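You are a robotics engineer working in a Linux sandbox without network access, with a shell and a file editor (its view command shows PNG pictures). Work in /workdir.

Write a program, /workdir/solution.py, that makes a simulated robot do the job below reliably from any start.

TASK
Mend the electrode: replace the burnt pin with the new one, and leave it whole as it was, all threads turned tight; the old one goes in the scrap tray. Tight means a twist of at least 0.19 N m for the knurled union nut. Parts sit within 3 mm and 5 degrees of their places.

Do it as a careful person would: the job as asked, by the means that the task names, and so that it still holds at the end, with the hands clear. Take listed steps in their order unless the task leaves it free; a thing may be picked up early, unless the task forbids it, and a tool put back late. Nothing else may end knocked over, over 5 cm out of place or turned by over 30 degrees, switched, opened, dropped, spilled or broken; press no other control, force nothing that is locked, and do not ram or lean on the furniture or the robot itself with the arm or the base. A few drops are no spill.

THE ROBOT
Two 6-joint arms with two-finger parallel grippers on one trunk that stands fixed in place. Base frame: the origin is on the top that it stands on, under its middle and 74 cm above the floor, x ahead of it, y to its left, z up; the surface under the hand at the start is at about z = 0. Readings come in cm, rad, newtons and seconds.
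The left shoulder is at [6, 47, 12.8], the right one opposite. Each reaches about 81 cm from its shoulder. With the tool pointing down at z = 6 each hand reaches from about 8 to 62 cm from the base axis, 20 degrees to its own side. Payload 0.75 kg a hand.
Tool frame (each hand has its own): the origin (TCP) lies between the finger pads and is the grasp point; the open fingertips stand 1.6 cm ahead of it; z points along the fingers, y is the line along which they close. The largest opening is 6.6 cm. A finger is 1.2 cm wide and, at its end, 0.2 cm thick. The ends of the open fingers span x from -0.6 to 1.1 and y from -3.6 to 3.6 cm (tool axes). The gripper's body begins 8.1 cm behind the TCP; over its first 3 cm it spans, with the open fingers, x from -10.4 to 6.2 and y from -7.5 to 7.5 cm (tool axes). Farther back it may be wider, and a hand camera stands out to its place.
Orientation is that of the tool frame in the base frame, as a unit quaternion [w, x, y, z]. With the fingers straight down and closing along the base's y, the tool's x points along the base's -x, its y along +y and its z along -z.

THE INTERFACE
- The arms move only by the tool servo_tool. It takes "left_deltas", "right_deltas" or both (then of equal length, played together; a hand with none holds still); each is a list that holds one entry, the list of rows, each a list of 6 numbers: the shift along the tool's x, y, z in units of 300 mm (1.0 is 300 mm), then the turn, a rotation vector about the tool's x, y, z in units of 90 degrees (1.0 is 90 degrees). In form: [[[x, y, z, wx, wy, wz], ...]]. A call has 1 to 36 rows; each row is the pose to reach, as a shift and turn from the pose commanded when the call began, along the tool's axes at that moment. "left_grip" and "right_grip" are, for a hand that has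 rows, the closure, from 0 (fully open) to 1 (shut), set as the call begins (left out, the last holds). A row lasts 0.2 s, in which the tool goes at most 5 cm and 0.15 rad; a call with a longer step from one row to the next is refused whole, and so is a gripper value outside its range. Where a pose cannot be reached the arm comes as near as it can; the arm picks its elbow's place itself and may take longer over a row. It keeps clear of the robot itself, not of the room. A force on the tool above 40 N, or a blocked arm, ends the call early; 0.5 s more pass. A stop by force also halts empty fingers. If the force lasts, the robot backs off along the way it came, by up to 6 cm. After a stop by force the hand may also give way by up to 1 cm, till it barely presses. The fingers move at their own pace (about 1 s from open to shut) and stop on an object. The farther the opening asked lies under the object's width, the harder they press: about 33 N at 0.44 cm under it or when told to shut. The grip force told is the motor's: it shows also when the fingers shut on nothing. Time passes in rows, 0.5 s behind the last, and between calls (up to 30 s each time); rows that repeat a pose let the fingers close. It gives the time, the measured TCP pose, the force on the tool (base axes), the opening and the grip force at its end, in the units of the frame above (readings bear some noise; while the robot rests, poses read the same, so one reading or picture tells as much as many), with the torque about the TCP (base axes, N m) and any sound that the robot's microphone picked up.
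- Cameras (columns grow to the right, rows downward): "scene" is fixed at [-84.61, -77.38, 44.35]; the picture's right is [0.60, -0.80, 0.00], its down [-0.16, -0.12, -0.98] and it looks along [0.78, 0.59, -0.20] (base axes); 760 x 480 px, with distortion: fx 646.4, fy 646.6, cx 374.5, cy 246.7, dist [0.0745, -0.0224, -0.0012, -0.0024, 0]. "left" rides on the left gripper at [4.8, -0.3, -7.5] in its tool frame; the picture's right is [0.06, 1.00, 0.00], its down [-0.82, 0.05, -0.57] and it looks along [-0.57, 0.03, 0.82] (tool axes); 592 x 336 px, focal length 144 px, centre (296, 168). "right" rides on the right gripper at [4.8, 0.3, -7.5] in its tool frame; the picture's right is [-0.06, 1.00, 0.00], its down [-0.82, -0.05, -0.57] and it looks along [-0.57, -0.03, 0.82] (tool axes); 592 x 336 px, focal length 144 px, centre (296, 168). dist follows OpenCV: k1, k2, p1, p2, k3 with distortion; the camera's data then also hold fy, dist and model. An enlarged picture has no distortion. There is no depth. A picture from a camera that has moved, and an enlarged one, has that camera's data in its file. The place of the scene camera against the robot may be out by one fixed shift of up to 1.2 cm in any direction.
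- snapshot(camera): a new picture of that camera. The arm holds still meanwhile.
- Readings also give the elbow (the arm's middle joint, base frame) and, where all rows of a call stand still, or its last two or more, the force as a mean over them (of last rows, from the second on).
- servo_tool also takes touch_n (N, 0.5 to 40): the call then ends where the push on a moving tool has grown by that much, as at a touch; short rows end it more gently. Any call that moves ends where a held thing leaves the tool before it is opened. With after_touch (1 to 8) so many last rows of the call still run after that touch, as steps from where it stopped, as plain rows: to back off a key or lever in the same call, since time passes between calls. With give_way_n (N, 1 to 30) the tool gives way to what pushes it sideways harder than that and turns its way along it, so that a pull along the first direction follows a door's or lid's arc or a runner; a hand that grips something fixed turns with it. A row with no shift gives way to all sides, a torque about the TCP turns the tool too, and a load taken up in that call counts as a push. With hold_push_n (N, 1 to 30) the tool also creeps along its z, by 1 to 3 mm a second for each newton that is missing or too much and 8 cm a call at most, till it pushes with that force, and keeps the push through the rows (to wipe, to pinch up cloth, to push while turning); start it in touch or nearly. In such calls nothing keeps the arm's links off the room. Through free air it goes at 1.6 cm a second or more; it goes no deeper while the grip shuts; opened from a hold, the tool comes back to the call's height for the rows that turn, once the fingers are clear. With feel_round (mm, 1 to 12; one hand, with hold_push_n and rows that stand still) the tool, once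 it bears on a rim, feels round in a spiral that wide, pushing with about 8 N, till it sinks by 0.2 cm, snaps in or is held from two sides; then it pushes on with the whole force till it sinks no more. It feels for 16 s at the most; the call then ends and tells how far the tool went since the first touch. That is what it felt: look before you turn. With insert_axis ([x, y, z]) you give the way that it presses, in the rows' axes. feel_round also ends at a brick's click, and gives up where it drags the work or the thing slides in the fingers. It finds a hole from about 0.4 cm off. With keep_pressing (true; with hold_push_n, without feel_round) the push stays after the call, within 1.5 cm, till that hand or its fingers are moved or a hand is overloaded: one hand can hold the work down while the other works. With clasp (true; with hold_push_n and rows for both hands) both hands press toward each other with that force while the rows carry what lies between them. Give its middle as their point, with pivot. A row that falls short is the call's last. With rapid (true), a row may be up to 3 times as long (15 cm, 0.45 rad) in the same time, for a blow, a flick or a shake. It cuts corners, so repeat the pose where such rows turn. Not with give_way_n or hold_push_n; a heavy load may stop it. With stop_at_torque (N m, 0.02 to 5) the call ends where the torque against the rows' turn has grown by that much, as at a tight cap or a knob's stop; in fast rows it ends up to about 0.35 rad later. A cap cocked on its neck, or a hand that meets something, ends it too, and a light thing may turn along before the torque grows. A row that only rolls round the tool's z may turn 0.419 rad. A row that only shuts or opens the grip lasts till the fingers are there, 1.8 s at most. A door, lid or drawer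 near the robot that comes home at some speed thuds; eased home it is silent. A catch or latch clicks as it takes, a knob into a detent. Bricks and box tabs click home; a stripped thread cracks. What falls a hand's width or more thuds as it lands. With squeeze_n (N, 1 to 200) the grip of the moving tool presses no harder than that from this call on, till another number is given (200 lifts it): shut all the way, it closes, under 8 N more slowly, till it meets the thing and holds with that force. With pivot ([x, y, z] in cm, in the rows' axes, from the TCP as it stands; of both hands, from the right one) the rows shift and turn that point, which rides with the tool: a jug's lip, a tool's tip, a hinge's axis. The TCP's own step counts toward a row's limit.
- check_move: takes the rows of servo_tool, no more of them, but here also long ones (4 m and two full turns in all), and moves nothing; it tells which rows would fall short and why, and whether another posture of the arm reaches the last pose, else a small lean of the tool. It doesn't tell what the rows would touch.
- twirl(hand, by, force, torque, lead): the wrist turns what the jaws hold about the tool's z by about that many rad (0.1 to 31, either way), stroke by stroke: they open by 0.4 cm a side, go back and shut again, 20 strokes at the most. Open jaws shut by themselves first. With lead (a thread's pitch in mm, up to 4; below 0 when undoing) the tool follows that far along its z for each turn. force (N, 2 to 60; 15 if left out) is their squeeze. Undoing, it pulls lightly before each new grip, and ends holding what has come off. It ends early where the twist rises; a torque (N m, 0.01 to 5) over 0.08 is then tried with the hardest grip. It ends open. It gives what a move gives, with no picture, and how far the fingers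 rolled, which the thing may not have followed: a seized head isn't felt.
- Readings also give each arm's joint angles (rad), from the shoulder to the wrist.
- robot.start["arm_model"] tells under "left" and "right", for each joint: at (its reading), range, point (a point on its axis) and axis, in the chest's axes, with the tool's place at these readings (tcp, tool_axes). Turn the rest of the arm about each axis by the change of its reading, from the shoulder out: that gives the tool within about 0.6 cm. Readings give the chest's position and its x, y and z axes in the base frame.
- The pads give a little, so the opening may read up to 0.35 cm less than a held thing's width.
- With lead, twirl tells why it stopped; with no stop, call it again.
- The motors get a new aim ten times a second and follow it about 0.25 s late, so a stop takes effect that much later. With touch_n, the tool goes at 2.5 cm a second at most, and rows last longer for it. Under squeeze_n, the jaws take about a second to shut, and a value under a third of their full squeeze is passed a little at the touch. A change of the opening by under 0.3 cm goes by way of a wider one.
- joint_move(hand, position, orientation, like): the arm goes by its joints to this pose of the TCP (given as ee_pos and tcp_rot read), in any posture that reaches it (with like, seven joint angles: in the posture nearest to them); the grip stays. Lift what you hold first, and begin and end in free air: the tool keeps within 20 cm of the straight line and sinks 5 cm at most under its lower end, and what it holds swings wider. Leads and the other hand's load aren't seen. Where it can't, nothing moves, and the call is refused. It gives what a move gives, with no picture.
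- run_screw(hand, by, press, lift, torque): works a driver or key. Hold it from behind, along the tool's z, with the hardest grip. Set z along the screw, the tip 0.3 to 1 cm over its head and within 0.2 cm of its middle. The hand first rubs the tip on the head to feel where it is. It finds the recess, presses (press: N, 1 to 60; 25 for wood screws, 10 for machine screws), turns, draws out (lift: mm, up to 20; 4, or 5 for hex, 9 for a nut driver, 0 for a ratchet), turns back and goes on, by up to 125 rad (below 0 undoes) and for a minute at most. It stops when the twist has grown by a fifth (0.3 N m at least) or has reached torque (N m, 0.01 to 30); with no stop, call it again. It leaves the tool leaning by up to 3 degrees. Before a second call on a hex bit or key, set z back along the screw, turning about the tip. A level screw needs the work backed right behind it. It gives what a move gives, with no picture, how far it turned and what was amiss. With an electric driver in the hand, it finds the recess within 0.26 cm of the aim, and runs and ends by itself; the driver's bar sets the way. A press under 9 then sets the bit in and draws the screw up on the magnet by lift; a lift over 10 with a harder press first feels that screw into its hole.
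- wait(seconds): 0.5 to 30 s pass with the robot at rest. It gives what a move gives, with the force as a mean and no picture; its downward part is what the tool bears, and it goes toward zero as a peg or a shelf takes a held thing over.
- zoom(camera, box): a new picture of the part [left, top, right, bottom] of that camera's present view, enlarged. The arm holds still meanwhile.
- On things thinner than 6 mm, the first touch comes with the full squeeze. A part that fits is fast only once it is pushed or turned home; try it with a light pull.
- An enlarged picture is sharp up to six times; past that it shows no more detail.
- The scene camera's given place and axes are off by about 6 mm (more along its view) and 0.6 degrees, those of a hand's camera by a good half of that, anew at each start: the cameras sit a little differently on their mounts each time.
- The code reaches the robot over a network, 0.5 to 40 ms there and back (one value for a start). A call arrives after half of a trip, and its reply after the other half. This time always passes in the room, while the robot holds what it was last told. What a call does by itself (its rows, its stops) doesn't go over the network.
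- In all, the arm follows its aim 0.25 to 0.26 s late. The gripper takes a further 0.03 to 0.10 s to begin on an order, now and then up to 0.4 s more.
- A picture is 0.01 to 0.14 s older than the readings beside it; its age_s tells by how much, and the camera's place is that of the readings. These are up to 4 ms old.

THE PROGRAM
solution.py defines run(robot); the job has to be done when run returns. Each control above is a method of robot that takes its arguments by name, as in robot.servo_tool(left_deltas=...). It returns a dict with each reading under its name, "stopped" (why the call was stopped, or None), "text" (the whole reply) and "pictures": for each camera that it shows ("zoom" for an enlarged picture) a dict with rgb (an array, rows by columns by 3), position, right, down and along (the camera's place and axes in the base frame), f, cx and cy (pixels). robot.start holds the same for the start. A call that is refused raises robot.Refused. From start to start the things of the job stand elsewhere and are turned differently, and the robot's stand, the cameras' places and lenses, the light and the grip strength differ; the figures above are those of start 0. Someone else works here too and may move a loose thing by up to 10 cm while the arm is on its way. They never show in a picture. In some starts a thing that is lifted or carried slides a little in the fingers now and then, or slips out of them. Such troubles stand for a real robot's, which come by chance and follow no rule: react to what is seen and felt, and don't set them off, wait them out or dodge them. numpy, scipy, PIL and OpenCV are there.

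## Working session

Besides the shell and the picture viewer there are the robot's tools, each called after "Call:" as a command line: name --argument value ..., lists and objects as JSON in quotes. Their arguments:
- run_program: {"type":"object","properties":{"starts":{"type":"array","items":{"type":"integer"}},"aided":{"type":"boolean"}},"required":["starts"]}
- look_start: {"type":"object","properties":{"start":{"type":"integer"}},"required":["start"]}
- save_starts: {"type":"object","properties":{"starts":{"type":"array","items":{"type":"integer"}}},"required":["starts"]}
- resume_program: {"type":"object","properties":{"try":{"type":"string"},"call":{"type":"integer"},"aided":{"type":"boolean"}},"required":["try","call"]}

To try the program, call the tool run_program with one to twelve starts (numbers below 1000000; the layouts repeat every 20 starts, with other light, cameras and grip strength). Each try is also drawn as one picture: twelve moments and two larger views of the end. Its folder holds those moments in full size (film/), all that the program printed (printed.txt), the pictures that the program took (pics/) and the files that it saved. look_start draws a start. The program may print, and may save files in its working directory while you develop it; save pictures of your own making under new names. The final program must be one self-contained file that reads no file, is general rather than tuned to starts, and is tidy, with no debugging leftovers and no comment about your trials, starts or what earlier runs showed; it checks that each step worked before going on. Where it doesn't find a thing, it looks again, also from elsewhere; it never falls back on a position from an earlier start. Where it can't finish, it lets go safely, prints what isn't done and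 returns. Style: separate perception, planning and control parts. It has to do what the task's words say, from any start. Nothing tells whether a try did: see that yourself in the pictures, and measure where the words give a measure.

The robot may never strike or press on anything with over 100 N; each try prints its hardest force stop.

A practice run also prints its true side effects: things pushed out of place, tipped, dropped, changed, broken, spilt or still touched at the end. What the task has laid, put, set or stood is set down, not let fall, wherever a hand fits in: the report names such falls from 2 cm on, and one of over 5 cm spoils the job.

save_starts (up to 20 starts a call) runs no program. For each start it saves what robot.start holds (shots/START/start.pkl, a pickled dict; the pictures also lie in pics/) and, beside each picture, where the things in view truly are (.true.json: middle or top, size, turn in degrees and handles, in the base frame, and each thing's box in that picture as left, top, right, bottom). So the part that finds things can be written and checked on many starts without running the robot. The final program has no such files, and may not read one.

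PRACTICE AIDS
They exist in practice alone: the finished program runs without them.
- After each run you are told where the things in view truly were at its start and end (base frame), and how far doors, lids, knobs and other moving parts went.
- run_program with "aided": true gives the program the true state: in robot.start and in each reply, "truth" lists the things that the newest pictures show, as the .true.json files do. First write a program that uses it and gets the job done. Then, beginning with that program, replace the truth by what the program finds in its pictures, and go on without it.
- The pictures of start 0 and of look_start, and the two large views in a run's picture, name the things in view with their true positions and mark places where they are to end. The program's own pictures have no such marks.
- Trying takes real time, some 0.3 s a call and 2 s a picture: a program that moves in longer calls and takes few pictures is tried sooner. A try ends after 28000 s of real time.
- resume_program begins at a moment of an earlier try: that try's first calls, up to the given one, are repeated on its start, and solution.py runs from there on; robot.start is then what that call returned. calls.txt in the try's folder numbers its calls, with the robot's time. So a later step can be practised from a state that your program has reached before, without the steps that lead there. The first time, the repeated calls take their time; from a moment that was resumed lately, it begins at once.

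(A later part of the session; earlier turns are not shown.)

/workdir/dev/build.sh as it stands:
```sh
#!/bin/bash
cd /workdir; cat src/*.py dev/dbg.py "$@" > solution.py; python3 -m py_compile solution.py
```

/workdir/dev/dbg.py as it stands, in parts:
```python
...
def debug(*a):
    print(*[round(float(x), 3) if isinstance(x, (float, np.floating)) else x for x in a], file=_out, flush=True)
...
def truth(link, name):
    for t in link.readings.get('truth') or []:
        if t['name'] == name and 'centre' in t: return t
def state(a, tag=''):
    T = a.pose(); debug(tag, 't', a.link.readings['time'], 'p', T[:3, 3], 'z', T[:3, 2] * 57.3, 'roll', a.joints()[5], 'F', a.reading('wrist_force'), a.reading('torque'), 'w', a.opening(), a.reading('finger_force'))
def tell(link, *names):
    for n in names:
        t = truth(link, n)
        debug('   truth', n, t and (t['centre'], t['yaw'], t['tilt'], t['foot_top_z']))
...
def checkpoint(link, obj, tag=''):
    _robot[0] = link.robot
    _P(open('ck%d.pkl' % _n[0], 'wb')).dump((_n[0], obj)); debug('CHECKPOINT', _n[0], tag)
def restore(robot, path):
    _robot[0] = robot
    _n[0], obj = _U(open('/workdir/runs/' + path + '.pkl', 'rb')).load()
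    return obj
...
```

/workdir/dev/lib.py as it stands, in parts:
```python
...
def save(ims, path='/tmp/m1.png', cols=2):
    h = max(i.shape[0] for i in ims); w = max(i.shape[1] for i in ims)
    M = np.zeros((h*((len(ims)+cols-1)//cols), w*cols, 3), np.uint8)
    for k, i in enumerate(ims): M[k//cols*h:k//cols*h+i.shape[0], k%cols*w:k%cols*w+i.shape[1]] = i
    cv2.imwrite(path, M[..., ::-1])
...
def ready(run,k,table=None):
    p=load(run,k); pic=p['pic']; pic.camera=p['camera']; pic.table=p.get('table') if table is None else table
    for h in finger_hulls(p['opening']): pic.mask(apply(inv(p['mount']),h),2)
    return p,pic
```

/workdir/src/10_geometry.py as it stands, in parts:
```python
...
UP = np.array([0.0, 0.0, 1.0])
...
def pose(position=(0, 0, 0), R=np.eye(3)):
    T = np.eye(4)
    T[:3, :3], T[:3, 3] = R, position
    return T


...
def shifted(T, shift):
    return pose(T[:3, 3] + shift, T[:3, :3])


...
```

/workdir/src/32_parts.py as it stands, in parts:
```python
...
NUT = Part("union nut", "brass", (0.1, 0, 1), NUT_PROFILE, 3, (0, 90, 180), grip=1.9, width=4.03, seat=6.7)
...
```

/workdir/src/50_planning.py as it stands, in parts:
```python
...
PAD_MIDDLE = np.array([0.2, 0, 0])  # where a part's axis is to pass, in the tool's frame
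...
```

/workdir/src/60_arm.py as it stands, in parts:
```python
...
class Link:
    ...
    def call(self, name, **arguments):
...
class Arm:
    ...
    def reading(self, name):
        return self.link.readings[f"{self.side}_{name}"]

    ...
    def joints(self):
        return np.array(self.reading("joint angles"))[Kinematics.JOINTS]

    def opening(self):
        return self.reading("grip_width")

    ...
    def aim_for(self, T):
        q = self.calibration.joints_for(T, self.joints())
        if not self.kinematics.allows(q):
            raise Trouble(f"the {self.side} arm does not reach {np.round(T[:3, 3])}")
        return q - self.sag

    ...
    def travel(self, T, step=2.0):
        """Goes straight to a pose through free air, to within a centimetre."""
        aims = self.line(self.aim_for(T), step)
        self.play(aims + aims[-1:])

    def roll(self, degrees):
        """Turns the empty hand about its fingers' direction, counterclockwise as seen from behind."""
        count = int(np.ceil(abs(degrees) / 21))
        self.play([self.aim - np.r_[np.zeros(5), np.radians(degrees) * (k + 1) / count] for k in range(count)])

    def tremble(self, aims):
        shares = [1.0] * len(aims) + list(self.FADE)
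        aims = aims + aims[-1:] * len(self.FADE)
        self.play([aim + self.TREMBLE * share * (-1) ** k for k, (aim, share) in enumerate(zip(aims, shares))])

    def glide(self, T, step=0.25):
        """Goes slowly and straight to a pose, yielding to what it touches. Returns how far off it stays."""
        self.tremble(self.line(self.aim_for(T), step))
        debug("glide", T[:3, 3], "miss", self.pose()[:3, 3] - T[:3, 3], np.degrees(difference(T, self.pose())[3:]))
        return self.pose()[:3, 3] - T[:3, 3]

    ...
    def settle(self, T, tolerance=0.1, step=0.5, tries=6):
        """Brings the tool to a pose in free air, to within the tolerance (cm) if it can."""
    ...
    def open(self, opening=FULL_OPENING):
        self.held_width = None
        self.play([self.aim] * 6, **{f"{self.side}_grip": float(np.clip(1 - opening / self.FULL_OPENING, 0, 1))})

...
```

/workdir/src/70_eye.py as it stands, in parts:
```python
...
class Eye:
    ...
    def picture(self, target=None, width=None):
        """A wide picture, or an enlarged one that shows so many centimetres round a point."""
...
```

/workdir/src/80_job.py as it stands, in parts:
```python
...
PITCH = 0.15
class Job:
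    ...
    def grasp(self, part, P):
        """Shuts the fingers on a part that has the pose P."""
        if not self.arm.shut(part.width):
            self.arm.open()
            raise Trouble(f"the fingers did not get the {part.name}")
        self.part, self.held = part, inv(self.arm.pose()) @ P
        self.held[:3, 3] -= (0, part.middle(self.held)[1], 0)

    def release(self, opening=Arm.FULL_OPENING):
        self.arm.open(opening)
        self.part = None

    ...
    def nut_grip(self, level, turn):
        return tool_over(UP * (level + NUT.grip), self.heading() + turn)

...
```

View /tmp/m1.png

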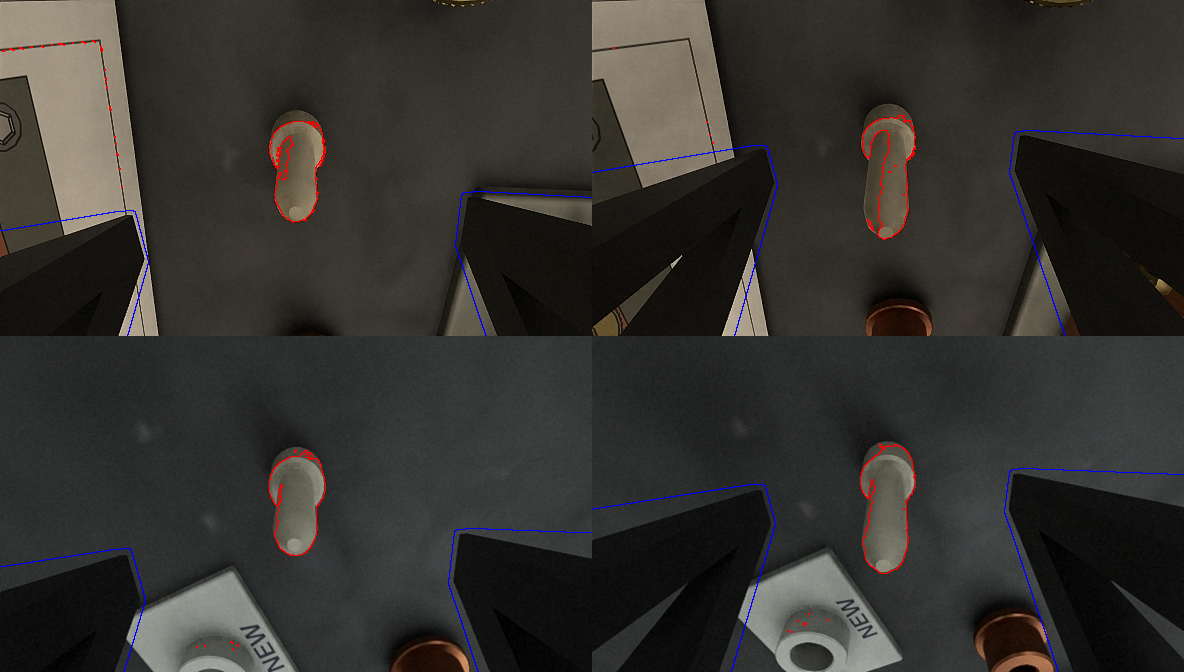

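```bash
cd /workdir; cat > dev/x8.py <<'EOF'
def run(robot):
    import os
    s=os.getcwd().split('start')[-1]
    j=restore(robot,{'54':'014_start54/ck233','57':'014_start57/ck259'}[s]); a=j.arm
    def look():
        j.eye.picture(UP*9,7); tell(j.link,'knurled union nut')
    look(); state(a,'begin')
    level=7.4; turn=0; total=0
    def chunk(z,t0,t1,step=6):
        n=int(np.ceil(abs(t1-t0)/step))
        aims=[a.aim_for(j.nut_grip(z,t0+(t1-t0)*(k+1)/n)) for k in range(n)]
        a.tremble(aims)
        lag=(a.joints()-a.aim-a.sag)[5]
        debug('turn',t1,'lag',round(lag*1e3),'z',a.pose()[2,3]-NUT.grip,'xy',(a.pose()@pose(PAD_MIDDLE))[:2,3],'tq',a.reading('torque')[2],'w',a.opening(),a.reading('finger_force'))
        return lag
    for stroke in range(13):
        step=45 if stroke<6 else 15
        while turn>-145:
            t1=max(turn-step,-145)
            level-=PITCH*(turn-t1)/360
            lag=chunk(level-0.25,turn,t1); total+=turn-t1; turn=t1
            if abs(lag)>0.035:
                debug('STALL',total); look(); checkpoint(j.link,j)
                a.glide(j.nut_grip(level,turn+np.degrees(abs(lag)))); j.release(); look(); a.glide(shifted(a.pose(),4*UP),.5); look()
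                return
        debug('total',total); look()
        a.glide(j.nut_grip(level,turn)); j.release(); a.roll(180); turn=35
        a.settle(j.nut_grip(level,turn),0.15); j.grasp(NUT,pose(UP*level))
        checkpoint(j.link,j)
EOF
dev/build.sh dev/x8.py
```

```text
(no output)
```

Call:
resume_program --try "014_start54" --call 233 --aided true

```text
start 54: the program crashed; ended at 724 s after 106 calls; force stops 0; side effects: nut electrode does not stay where it was left; picture: runs/015_start54/film.png
truly, at the start (base frame, cm): new pin middle [6.1, 8.6, 2.9], turned 3.0 degrees; electrode head middle [13.0, 0.0, 8.4], turned -90.0 degrees; knurled union nut middle [13.0, 0.0, 7.7], turned -90.0 degrees; burnt pin middle [13.0, 0.0, 8.4], turned -90.0 degrees; scrap tray top [13.5, 22.5, 0.4], turned -87.0 degrees; scrap tray middle [13.5, 22.5, 1.5], turned -87.0 degrees
truly, at the end (base frame, cm): new pin middle [13.0, 0.0, 8.4], turned 24.0 degrees; electrode head middle [13.0, 0.0, 8.4], turned -62.0 degrees; knurled union nut middle [13.0, 0.0, 7.7], turned 14.0 degrees; burnt pin middle [12.7, 20.2, 1.1], turned 1.0 degrees; scrap tray top [13.5, 22.5, 0.4], turned -87.0 degrees; pin stand middle [12.5, -16.5, 1.0], turned -90.0 degrees; scrap tray middle [13.5, 22.5, 1.5], turned -87.0 degrees; leaflet middle [47.1, -10.6, 13.3], turned -79.0 degrees
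Traceback (most recent call last):
  File "solution.py", line 1380, in run
    lag=chunk(level-0.25,turn,t1); total+=turn-t1; turn=t1
  File "solution.py", line 1371, in chunk
    a.tremble(aims)
    ~~~~~~~~~^^^^^^
  File "solution.py", line 930, in tremble
    self.play([aim + self.TREMBLE * share * (-1) ** k for k, (aim, share) in enumerate(zip(aims, shares))])
    ~~~~~~~~~^^^^^^^^^^^^^^^^^^^^^^^^^^^^^^^^^^^^^^^^^^^^^^^^^^^^^^^^^^^^^^^^^^^^^^^^^^^^^^^^^^^^^^^^^^^^^^
  File "solution.py", line 899, in play
    raise Dropped("a part slipped out of the fingers")
<run_path>.Dropped: a part slipped out of the fingers
```

```bash
cd /workdir; grep -v '  sag\|  pic' runs/015_start54/out.txt | cut -c1-250; tail -3 runs/015_start54/calls.txt | cut -c1-300
```

```text
   truth knurled union nut ([13.0, 0.0, 8.4], 44.0, 0, [7.5, 9.4])
begin t 481.1 p [0.1  0.35 9.38] z [  0.05   0.97 -57.29] roll 0.0 F [0.4, 3.7, 1.2] [-0.15, 0.01, -0.03] w 4.07 32.9
turn -45 lag -2 z 7.349 xy [0.15 0.06] tq 0.07 w 4.07 32.6
turn -90 lag -1 z 7.35 xy [0.17 0.03] tq 0.11 w 4.07 32.2
turn -135 lag 0 z 7.321 xy [ 0.12 -0.05] tq 0.05 w 4.05 32.4
turn -145 lag -5 z 7.31 xy [ 0.11 -0.05] tq 0.02 w 4.05 31.6
total 145
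   truth knurled union nut ([13.0, 0.0, 8.2], -103.0, 0, [7.3, 9.2])
glide [ 0.09 -0.18  9.24] miss [ 0.11 -0.06 -0.02] [ 0.05 -0.09 -0.07]
glide [-0.09  0.18  9.24] miss [0.06 0.03 0.53] [ 0.57 -0.15  0.  ]
glide [-0.09  0.18  9.24] miss [-0.01 -0.04  0.01] [-0.08  0.12  0.17]
shut 4.0
CHECKPOINT 245 
turn -10 lag -2 z 7.319 xy [ 0.05 -0.02] tq 0.11 w 4.0 32.8
turn -55 lag -2 z 7.31 xy [ 0.03 -0.01] tq 0.16 w 4.0 33.0
turn -100 lag -2 z 7.289 xy [0.04 0.04] tq 0.11 w 4.0 31.9
turn -145 lag 2 z 7.26 xy [0.06 0.06] tq 0.05 w 4.0 32.6
total 325
   truth knurled union nut ([13.0, 0.0, 8.1], 74.0, 0, [7.2, 9.1])
glide [ 0.09 -0.18  9.16] miss [ 0.06  0.06 -0.  ] [-0.04 -0.03 -0.17]
glide [-0.09  0.18  9.16] miss [-0.07 -0.06  0.  ] [0.08 0.16 0.02]
shut 4.0
CHECKPOINT 255 
turn -10 lag 1 z 7.32 xy [ 0.05 -0.05] tq -0.02 w 4.0 32.5
turn -55 lag 5 z 7.28 xy [ 0.01 -0.02] tq 0.06 w 4.0 33.1
turn -100 lag 0 z 7.27 xy [-0.    0.04] tq 0.05 w 4.0 32.6
turn -145 lag 2 z 7.25 xy [0.03 0.1 ] tq 0.03 w 4.0 32.8
total 505
   truth knurled union nut ([13.0, 0.0, 8.1], -107.0, 0, [7.1, 9.0])
glide [ 0.09 -0.18  9.09] miss [0.02 0.1  0.06] [ 0.15 -0.15 -0.07]
glide [-0.09  0.18  9.09] miss [-0.04  0.05 -0.07] [-0.04 -0.04 -0.08]
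shut 4.0
CHECKPOINT 265 
turn -10 lag 3 z 7.121 xy [0.11 0.05] tq 0.12 w 4.0 32.3
turn -55 lag -2 z 7.092 xy [0.14 0.03] tq 0.12 w 4.0 32.7
turn -100 lag -2 z 7.058 xy [0.1 0. ] tq -0.04 w 4.0 32.2
turn -145 lag -1 z 7.031 xy [ 0.09 -0.01] tq 0.1 w 4.0 32.8
total 685
   truth knurled union nut ([13.0, 0.0, 8.0], 73.0, 0, [7.0, 8.9])
glide [ 0.09 -0.18  9.01] miss [ 0.09 -0.   -0.08] [ 0.06 -0.09 -0.22]
glide [-0.09  0.18  9.01] miss [-0.01 -0.05  0.11] [-0.08  0.12 -0.18]
shut 4.0
CHECKPOINT 275 
turn -10 lag -2 z 7.219 xy [ 0.04 -0.06] tq 0.03 w 4.0 32.8
turn -55 lag -2 z 7.2 xy [ 0.01 -0.  ] tq -0.09 w 4.0 32.4
turn -100 lag -2 z 7.171 xy [0.02 0.05] tq 0.03 w 4.0 33.3
turn -145 lag 1 z 7.151 xy [0.05 0.11] tq 0.12 w 4.0 33.0
total 865
   truth knurled union nut ([13.0, 0.0, 7.9], -107.0, 0, [7.0, 8.9])
glide [ 0.09 -0.18  8.94] miss [0.05 0.11 0.11] [ 0.05 -0.09 -0.07]
glide [-0.09  0.18  8.94] miss [-0.04 -0.11 -0.08] [-0.39  0.05 -0.08]
shut 4.0
CHECKPOINT 285 
turn -10 lag -6 z 6.938 xy [ 0.06 -0.01] tq 0.14 w 4.0 33.1
turn -55 lag -5 z 6.9 xy [ 0.05 -0.01] tq 0.05 w 4.0 32.6
turn -100 lag -4 z 6.901 xy [0.04 0.04] tq -0.04 w 4.0 33.2
turn -145 lag -1 z 6.869 xy [0.06 0.06] tq 0.04 w 4.0 33.0
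total 1045
   truth knurled union nut ([13.0, 0.0, 7.8], 73.0, 0, [6.9, 8.8])
glide [ 0.09 -0.18  8.86] miss [ 0.06  0.06 -0.09] [ 0.25 -0.2   0.2 ]
glide [-0.09  0.18  8.86] miss [-0.01  0.1  -0.02] [ 0.31 -0.11  0.19]
shut 4.0
CHECKPOINT 295 
turn 20 lag -3 z 6.95 xy [0.07 0.09] tq -0.04 w 4.0 32.7
turn 5 lag 1 z 6.949 xy [0.11 0.08] tq -0.1 w 4.0 33.5
turn -10 lag 0 z 6.918 xy [0.09 0.08] tq 0.0 w 4.0 32.7
turn -25 lag -5 z 6.939 xy [0.11 0.05] tq -0.08 w 4.0 32.7
turn -40 lag -1 z 6.93 xy [0.12 0.05] tq -0.01 w 4.0 32.7
turn -55 lag -5 z 6.942 xy [0.13 0.03] tq 0.0 w 4.0 32.8
turn -70 lag -1 z 6.909 xy [0.11 0.05] tq 0.08 w 4.0 33.1
turn -85 lag -4 z 6.91 xy [0.14 0.02] tq 0.08 w 4.0 32.8
turn -100 lag -2 z 6.871 xy [0.15 0.01] tq 0.05 w 4.0 32.9
turn -115 lag -5 z 6.87 xy [0.11 0.  ] tq 0.15 w 4.0 33.4
turn -130 lag 0 z 6.86 xy [ 0.1  -0.01] tq 0.06 w 4.0 32.7
turn -145 lag -8 z 6.862 xy [ 0.11 -0.02] tq 0.13 w 4.0 32.9
total 1225
   truth knurled union nut ([13.0, 0.0, 7.8], -107.0, 0, [6.8, 8.7])
glide [ 0.09 -0.18  8.79] miss [ 0.11 -0.02 -0.03] [-0.05 -0.03 -0.16]
glide [-0.09  0.18  8.79] miss [-0.04  0.06 -0.03] [0.12 0.01 0.03]
shut 4.0
CHECKPOINT 313 
turn 20 lag -1 z 6.858 xy [0.05 0.15] tq 0.01 w 4.0 32.3
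turn 5 lag -1 z 6.848 xy [0.1  0.14] tq -0.04 w 4.0 33.2
turn -10 lag -4 z 6.84 xy [0.12 0.14] tq -0.03 w 4.0 32.8
turn -25 lag -3 z 6.839 xy [0.15 0.13] tq -0.01 w 4.0 32.9
turn -40 lag -2 z 6.82 xy [0.19 0.11] tq 0.05 w 4.0 32.9
turn -55 lag -2 z 6.799 xy [0.19 0.08] tq 0.01 w 4.0 32.7
turn -70 lag -4 z 6.809 xy [0.18 0.06] tq 0.14 w 4.0 32.8
turn -85 lag -1 z 6.81 xy [0.22 0.02] tq 0.0 w 4.0 32.7
turn -100 lag -5 z 6.77 xy [ 0.21 -0.01] tq 0.05 w 4.0 32.8
turn -115 lag -5 z 6.791 xy [ 0.21 -0.05] tq 0.06 w 4.0 32.9
turn -130 lag -3 z 6.769 xy [ 0.16 -0.06] tq -0.02 w 4.0 32.7
turn -145 lag -1 z 6.76 xy [ 0.13 -0.11] tq 0.06 w 4.0 32.8
total 1405
   truth knurled union nut ([13.0, 0.0, 7.7], 72.0, 0, [6.7, 8.6])
glide [ 0.09 -0.18  8.71] miss [ 0.13 -0.11 -0.05] [-0.2  -0.06 -0.06]
glide [-0.09  0.18  8.71] miss [-0.03  0.11 -0.02] [-0.04 -0.03  0.18]
shut 4.0
CHECKPOINT 331 
turn 20 lag -1 z 6.807 xy [0.03 0.2 ] tq -0.02 w 4.0 33.2
turn 5 lag 1 z 6.787 xy [0.08 0.2 ] tq -0.04 w 4.0 32.8
turn -10 lag -7 z 6.789 xy [0.13 0.2 ] tq 0.22 w 4.0 33.1
turn -25 lag -10 z 6.769 xy [0.2  0.17] tq 0.21 w 4.0 32.8
turn -40 lag -16 z 6.799 xy [0.57 0.47] tq 0.5 w 4.12 32.8
turn -55 lag -19 z 6.827 xy [1.13 0.6 ] tq 0.59 w 3.98 32.2
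turn -70 lag -6 z 6.849 xy [1.95 0.4 ] tq -0.11 w 3.38 31.2
   [339 servo_tool] stopped in row 7 (right hand): the held thing left the tool; the commanded pose is now the measured one | stopped in row 7 (right hand): the held thing left the tool; the commanded pose is now the measured one
337 719.6 s servo_tool
338 721.9 s servo_tool
339 723.8 s servo_tool
```

View /workdir/runs/015_start54/film.png

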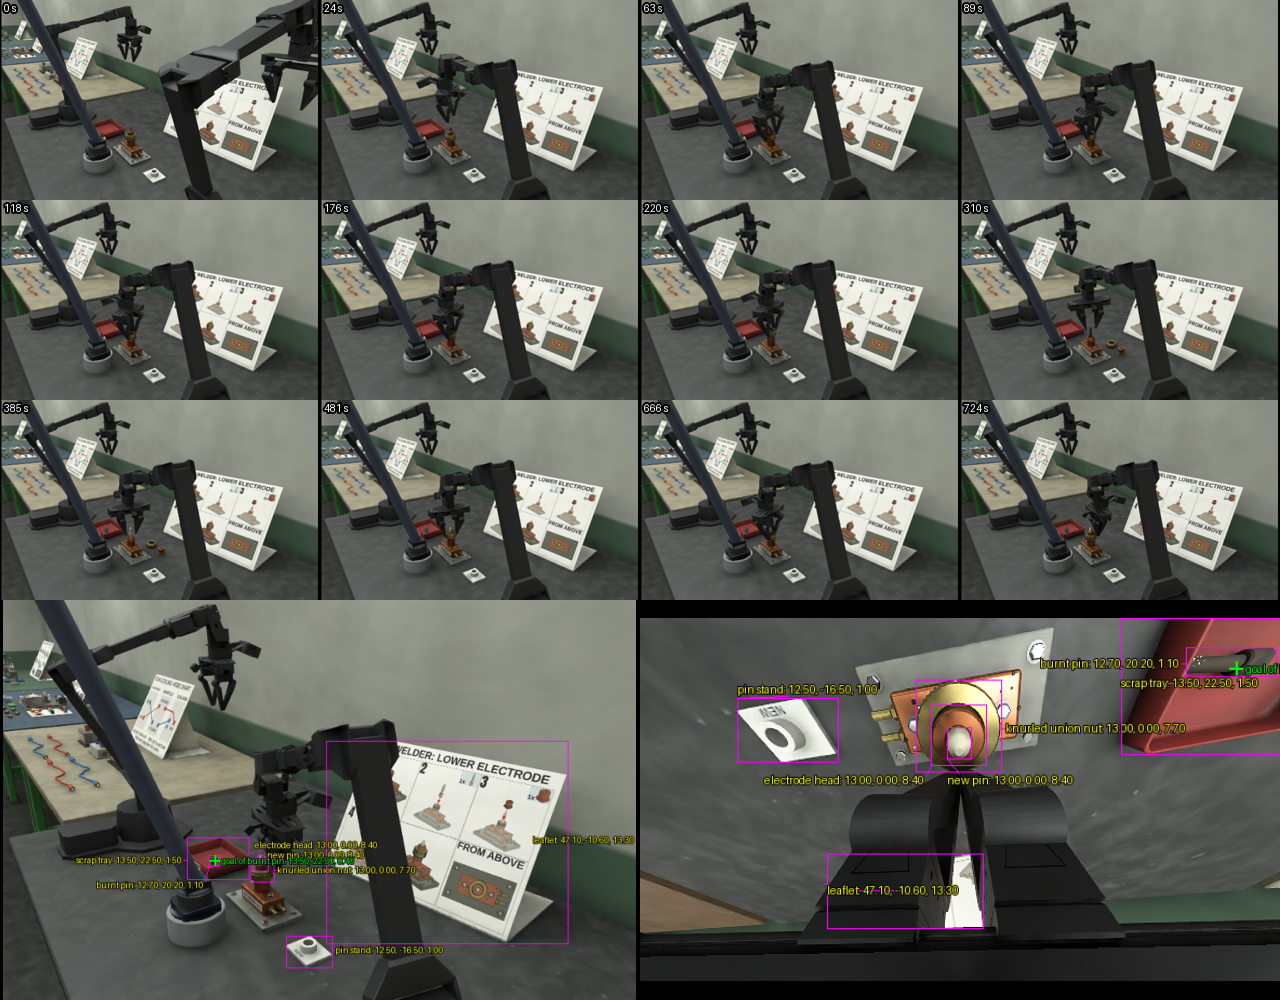

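```bash
cd /workdir; cat > dev/x9.py <<'EOF'
def run(robot):
    j=restore(robot,'015_start54/ck331'); a=j.arm
    def yaw():
        j.eye.picture(UP*9,7); return truth(j.link,'knurled union nut')['yaw']
    debug('sag',a.sag*1e3); a.sag[5]=0
    def log(t):
        r=j.link.call('wait',seconds=1.0)
        debug('turn',t,'nut',yaw(),'lag',round((a.joints()-a.aim)[5]*1e3),'z',a.pose()[2,3]-NUT.grip,'xy',(a.pose()@pose(PAD_MIDDLE))[:2,3],'tq',a.reading('torque')[2],'w',a.opening(),a.reading('finger_force'))
    turn=35; level=6.72
    def chunk(t0,t1,step=6):
        n=int(np.ceil(abs(t1-t0)/step))
        a.tremble([a.aim_for(j.nut_grip(level,t0+(t1-t0)*(k+1)/n)) for k in range(n)])
        log(t1); return t1
    for t in (20,10,5,0,-4,-8,-12,-16,-19,-22,-25,-28,-31,-34):
        turn=chunk(turn,t)
    checkpoint(j.link,j)
    turn=chunk(turn,turn+1.5)
    j.release(); log(turn); a.settle(j.nut_grip(level,turn),.15); j.grasp(NUT,pose(UP*level)); log(turn)
    checkpoint(j.link,j)
    for k in range(8): turn=chunk(turn,turn+2)
    j.release(); a.travel(shifted(a.pose(),10*UP))
EOF
dev/build.sh dev/x9.py
```

```text
(no output)
```

Call:
resume_program --try "015_start54" --call 331 --aided true

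```text
start 54: the program ran to its end; ended at 803 s after 79 calls; force stops 0; side effects: none; picture: runs/016_start54/film.png
truly, at the start (base frame, cm): new pin middle [6.1, 8.6, 2.9], turned 3.0 degrees; electrode head middle [13.0, 0.0, 8.4], turned -90.0 degrees; knurled union nut middle [13.0, 0.0, 7.7], turned -90.0 degrees; burnt pin middle [13.0, 0.0, 8.4], turned -90.0 degrees; scrap tray top [13.5, 22.5, 0.4], turned -87.0 degrees; scrap tray middle [13.5, 22.5, 1.5], turned -87.0 degrees
truly, at the end (base frame, cm): new pin middle [13.0, 0.0, 8.4], turned 24.0 degrees; electrode head middle [13.0, 0.0, 8.4], turned -62.0 degrees; knurled union nut middle [13.0, 0.0, 7.7], turned 21.0 degrees; burnt pin middle [12.7, 20.2, 1.1], turned 1.0 degrees; scrap tray top [13.5, 22.5, 0.4], turned -87.0 degrees; pin stand middle [12.5, -16.5, 1.0], turned -90.0 degrees; scrap tray middle [13.5, 22.5, 1.5], turned -87.0 degrees; leaflet middle [47.1, -10.6, 13.3], turned -79.0 degrees
```

```bash
cd /workdir; grep -v '  sag\|  pic' runs/016_start54/out.txt | cut -c1-250
```

```text
sag [-2.27 21.76  8.42  7.98 -0.29 -5.1 ]
turn 20 nut 58.0 lag -7 z 6.817 xy [0.04 0.2 ] tq 0.05 w 4.0 32.7
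turn 10 nut 48.0 lag -6 z 6.788 xy [0.07 0.2 ] tq 0.0 w 4.0 33.3
turn 5 nut 43.0 lag -2 z 6.787 xy [0.09 0.2 ] tq 0.02 w 4.0 33.0
turn 0 nut 38.0 lag -7 z 6.798 xy [0.11 0.2 ] tq 0.09 w 4.0 32.9
turn -4 nut 34.0 lag -6 z 6.799 xy [0.12 0.21] tq 0.12 w 4.0 32.1
turn -8 nut 30.0 lag -8 z 6.806 xy [0.12 0.21] tq 0.01 w 4.0 32.6
turn -12 nut 26.0 lag -13 z 6.797 xy [0.13 0.2 ] tq 0.23 w 4.0 33.0
turn -16 nut 23.0 lag -15 z 6.798 xy [0.15 0.2 ] tq 0.34 w 4.0 32.8
turn -19 nut 20.0 lag -14 z 6.788 xy [0.15 0.2 ] tq 0.34 w 4.0 33.1
turn -22 nut 17.0 lag -16 z 6.789 xy [0.16 0.2 ] tq 0.34 w 4.0 33.0
turn -25 nut 14.0 lag -21 z 6.789 xy [0.17 0.19] tq 0.45 w 4.0 32.7
turn -28 nut 12.0 lag -29 z 6.788 xy [0.18 0.2 ] tq 0.74 w 4.0 32.6
turn -31 nut 12.0 lag -29 z 6.789 xy [0.24 0.26] tq 0.7 w 4.03 33.1
turn -34 nut 12.0 lag -29 z 6.778 xy [0.32 0.34] tq 0.72 w 4.07 32.5
CHECKPOINT 373 
turn -32.5 nut 12.0 lag -6 z 6.768 xy [0.34 0.35] tq 0.2 w 4.07 32.6
turn -32.5 nut 12.0 lag -4 z 6.717 xy [0.03 0.12] tq 0.04 w 6.58 0.1
glide [0.13 0.15 8.62] miss [-0.09  0.16 -0.03] [ 0.24 -0.05  0.23]
glide [0.13 0.15 8.62] miss [-0.05  0.03 -0.16] [-0.02 -0.04  0.23]
shut 4.07
turn -32.5 nut 12.0 lag -5 z 6.539 xy [ 0.05 -0.02] tq -0.04 w 4.07 32.6
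CHECKPOINT 384 
turn -30.5 nut 12.0 lag -2 z 6.548 xy [ 0.05 -0.03] tq -0.13 w 4.07 32.8
turn -28.5 nut 12.0 lag -5 z 6.539 xy [ 0.03 -0.08] tq 0.08 w 4.0 30.7
turn -26.5 nut 12.0 lag 4 z 6.538 xy [ 0.04 -0.06] tq -0.21 w 4.0 30.6
turn -24.5 nut 13.0 lag 6 z 6.538 xy [ 0.04 -0.07] tq -0.35 w 4.0 30.4
turn -22.5 nut 15.0 lag 5 z 6.548 xy [ 0.04 -0.06] tq -0.25 w 4.0 30.1
turn -20.5 nut 17.0 lag 3 z 6.538 xy [ 0.05 -0.07] tq -0.22 w 4.0 30.1
turn -18.5 nut 19.0 lag 7 z 6.548 xy [ 0.04 -0.07] tq -0.21 w 4.0 30.4
turn -16.5 nut 21.0 lag 3 z 6.548 xy [ 0.05 -0.07] tq -0.21 w 4.0 30.1
```

```bash
cd /workdir; sed -n '/CHECKPOINT/,$p' runs/014_start57/out.txt | cut -c1-150 | grep 'held\|foot\|shut\|truth' | grep -v 'truth.*\[0.0, ' ; cat dev/sheet.py; python3 dev/sheet.py 014_start54 "[22,23,24,25,26,27,32,33,34,35,37,38,43,44,46,48]" 4 0.7
```

```text
shut 0.86
held new pin [ 0.34 -0.03  4.22] [0.26 0.53] 1.0
held new pin [ 0.32 -0.01  4.27] [0.04 0.16] 0.744
held new pin [ 0.28 -0.02  4.47] [-0.85  0.24] 0.927
  foot [0.03 0.09 6.9 ]
held new pin [ 0.26 -0.02  4.12] [1.74 0.19] 1.0
   truth new pin ([23.0, -10.0, 9.9], -38.0, 1, [7.1, 12.8])
  foot [0.07 0.09 5.44]
held new pin [-0.16 -0.08  4.24] [2.31 0.48] 0.552
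   truth new pin ([23.0, -10.0, 8.5], -38.0, 1, [5.6, 11.3])
shut 2.3
held electrode head [0.24 0.01 2.88] [0.71 0.04] 0.632
held electrode head [ 0.15 -0.07  2.95] [1.93 1.42] 0.618
held electrode head [ 0.16 -0.07  2.95] [1.74 1.66] 0.629
  foot [ 0.05  0.06 10.06]
held electrode head [ 0.14 -0.05  2.95] [2.01 1.16] 0.754
   truth new pin ([23.0, -10.0, 8.4], -38.0, 0, [5.5, 11.2])
   truth electrode head ([23.0, -10.0, 11.4], -20.0, 0, [10.1, 12.8])
  foot [0.04 0.03 8.08]
held electrode head [ 0.14 -0.01  3.08] [-0.26  0.12] 0.609
   truth new pin ([23.0, -10.0, 8.4], -38.0, 0, [5.5, 11.2])
   truth electrode head ([23.0, -10.0, 9.4], -20.0, 0, [8.1, 10.8])
  foot [0.05 0.1  7.01]
held electrode head [ 0.18 -0.08  2.92] [1.43 1.85] 0.471
   truth new pin ([23.0, -10.0, 8.4], -38.0, 0, [5.5, 11.2])
   truth electrode head ([23.0, -10.0, 8.4], -20.0, 0, [7.0, 9.7])
shut 4.0
held union nut [0.18 0.01 1.81] [0.44 1.14] 0.633
held union nut [0.14 0.01 1.81] [1.2  1.06] 0.509
held union nut [0.07 0.04 1.93] [2.13 0.67] 0.505
  foot [ 0.17  0.27 10.33]
held union nut [0.14 0.07 1.88] [ 0.9  -0.35] 0.413
   truth new pin ([23.0, -10.0, 8.4], -38.0, 0, [5.5, 11.2])
   truth electrode head ([23.0, -10.0, 8.4], -20.0, 0, [7.0, 9.7])
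   truth knurled union nut ([23.1, -9.8, 11.2], 50.0, 0, [10.2, 12.2])
  foot [-0.04  0.28  8.46]
held union nut [0.1  0.05 1.92] [1.45 0.44] 0.409
   truth new pin ([23.0, -10.0, 8.4], -38.0, 0, [5.5, 11.2])
   truth electrode head ([23.0, -10.0, 8.4], -20.0, 0, [7.0, 9.7])
   truth knurled union nut ([22.9, -9.8, 9.3], 50.0, 1, [8.4, 10.3])
  foot [0.04 0.1  7.37]
held union nut [0.21 0.06 1.86] [ 0.38 -2.03] 0.354
   truth new pin ([23.0, -10.0, 8.4], -38.0, 0, [5.5, 11.2])
   truth electrode head ([23.0, -9.9, 8.4], -19.0, 0, [7.0, 9.7])
   truth knurled union nut ([23.0, -10.0, 8.3], 50.0, 0, [7.3, 9.2])
exec(open('/workdir/dev/lib.py').read())
run=sys.argv[1]; ks=eval(sys.argv[2]); cols=int(sys.argv[3]) if len(sys.argv)>3 else 4; s=float(sys.argv[4]) if len(sys.argv)>4 else .75
ims=[]
for k in ks:
    try: p=load(run,k)
    except FileNotFoundError: break
    im=cv2.resize(p['pic'].rgb,None,fx=s,fy=s,interpolation=cv2.INTER_AREA).copy(); cv2.putText(im,str(k),(2,14),0,.5,(255,255,0),1); ims.append(im)
save(ims,cols=cols)
```

View /tmp/m1.png

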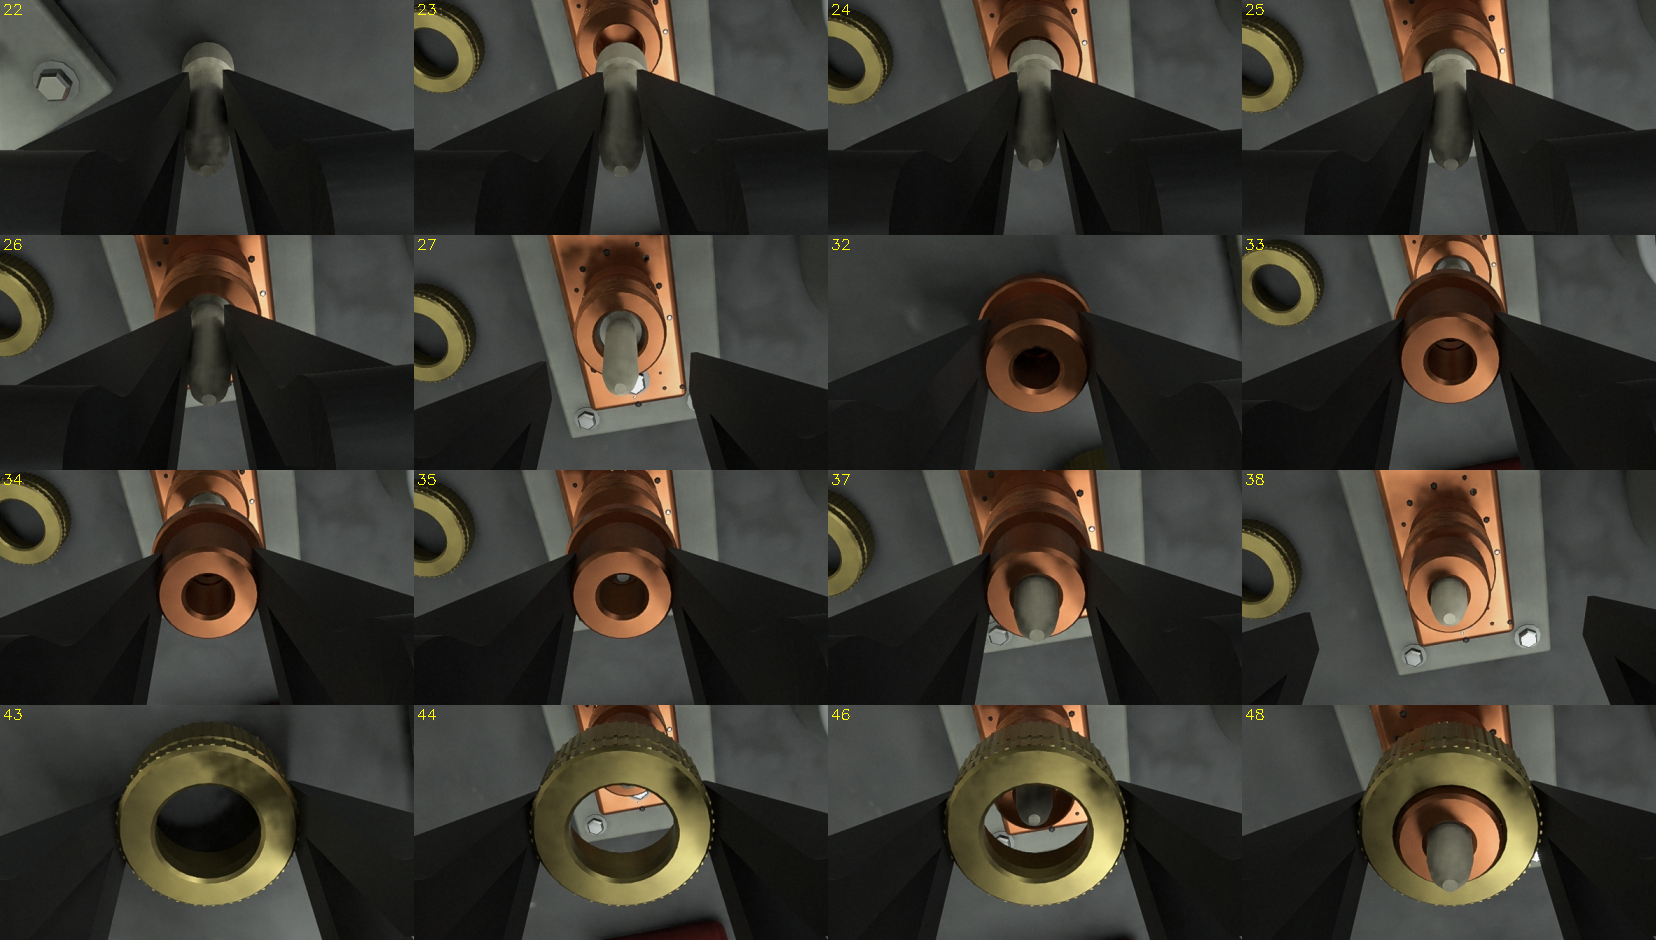

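```bash
cd /workdir
cat > /tmp/a.py <<'EOF'
exec(open('/workdir/dev/lib.py').read())
import re
ims=[]
for s in (40,54,56,57):
    run='014_start%d'%s
    t=open('/workdir/runs/%s/out.txt'%run).read().split('CHECKPOINT')[0]
    k=int(re.findall(r'pic (\d+) call',t)[-1])
    for kk in (k-2,k-1,k):
        p,pic=ready(run,kk); ims.append(pic.rgb)
save(ims,cols=3)
EOF
python3 /tmp/a.py
```

```text
(no output)
```

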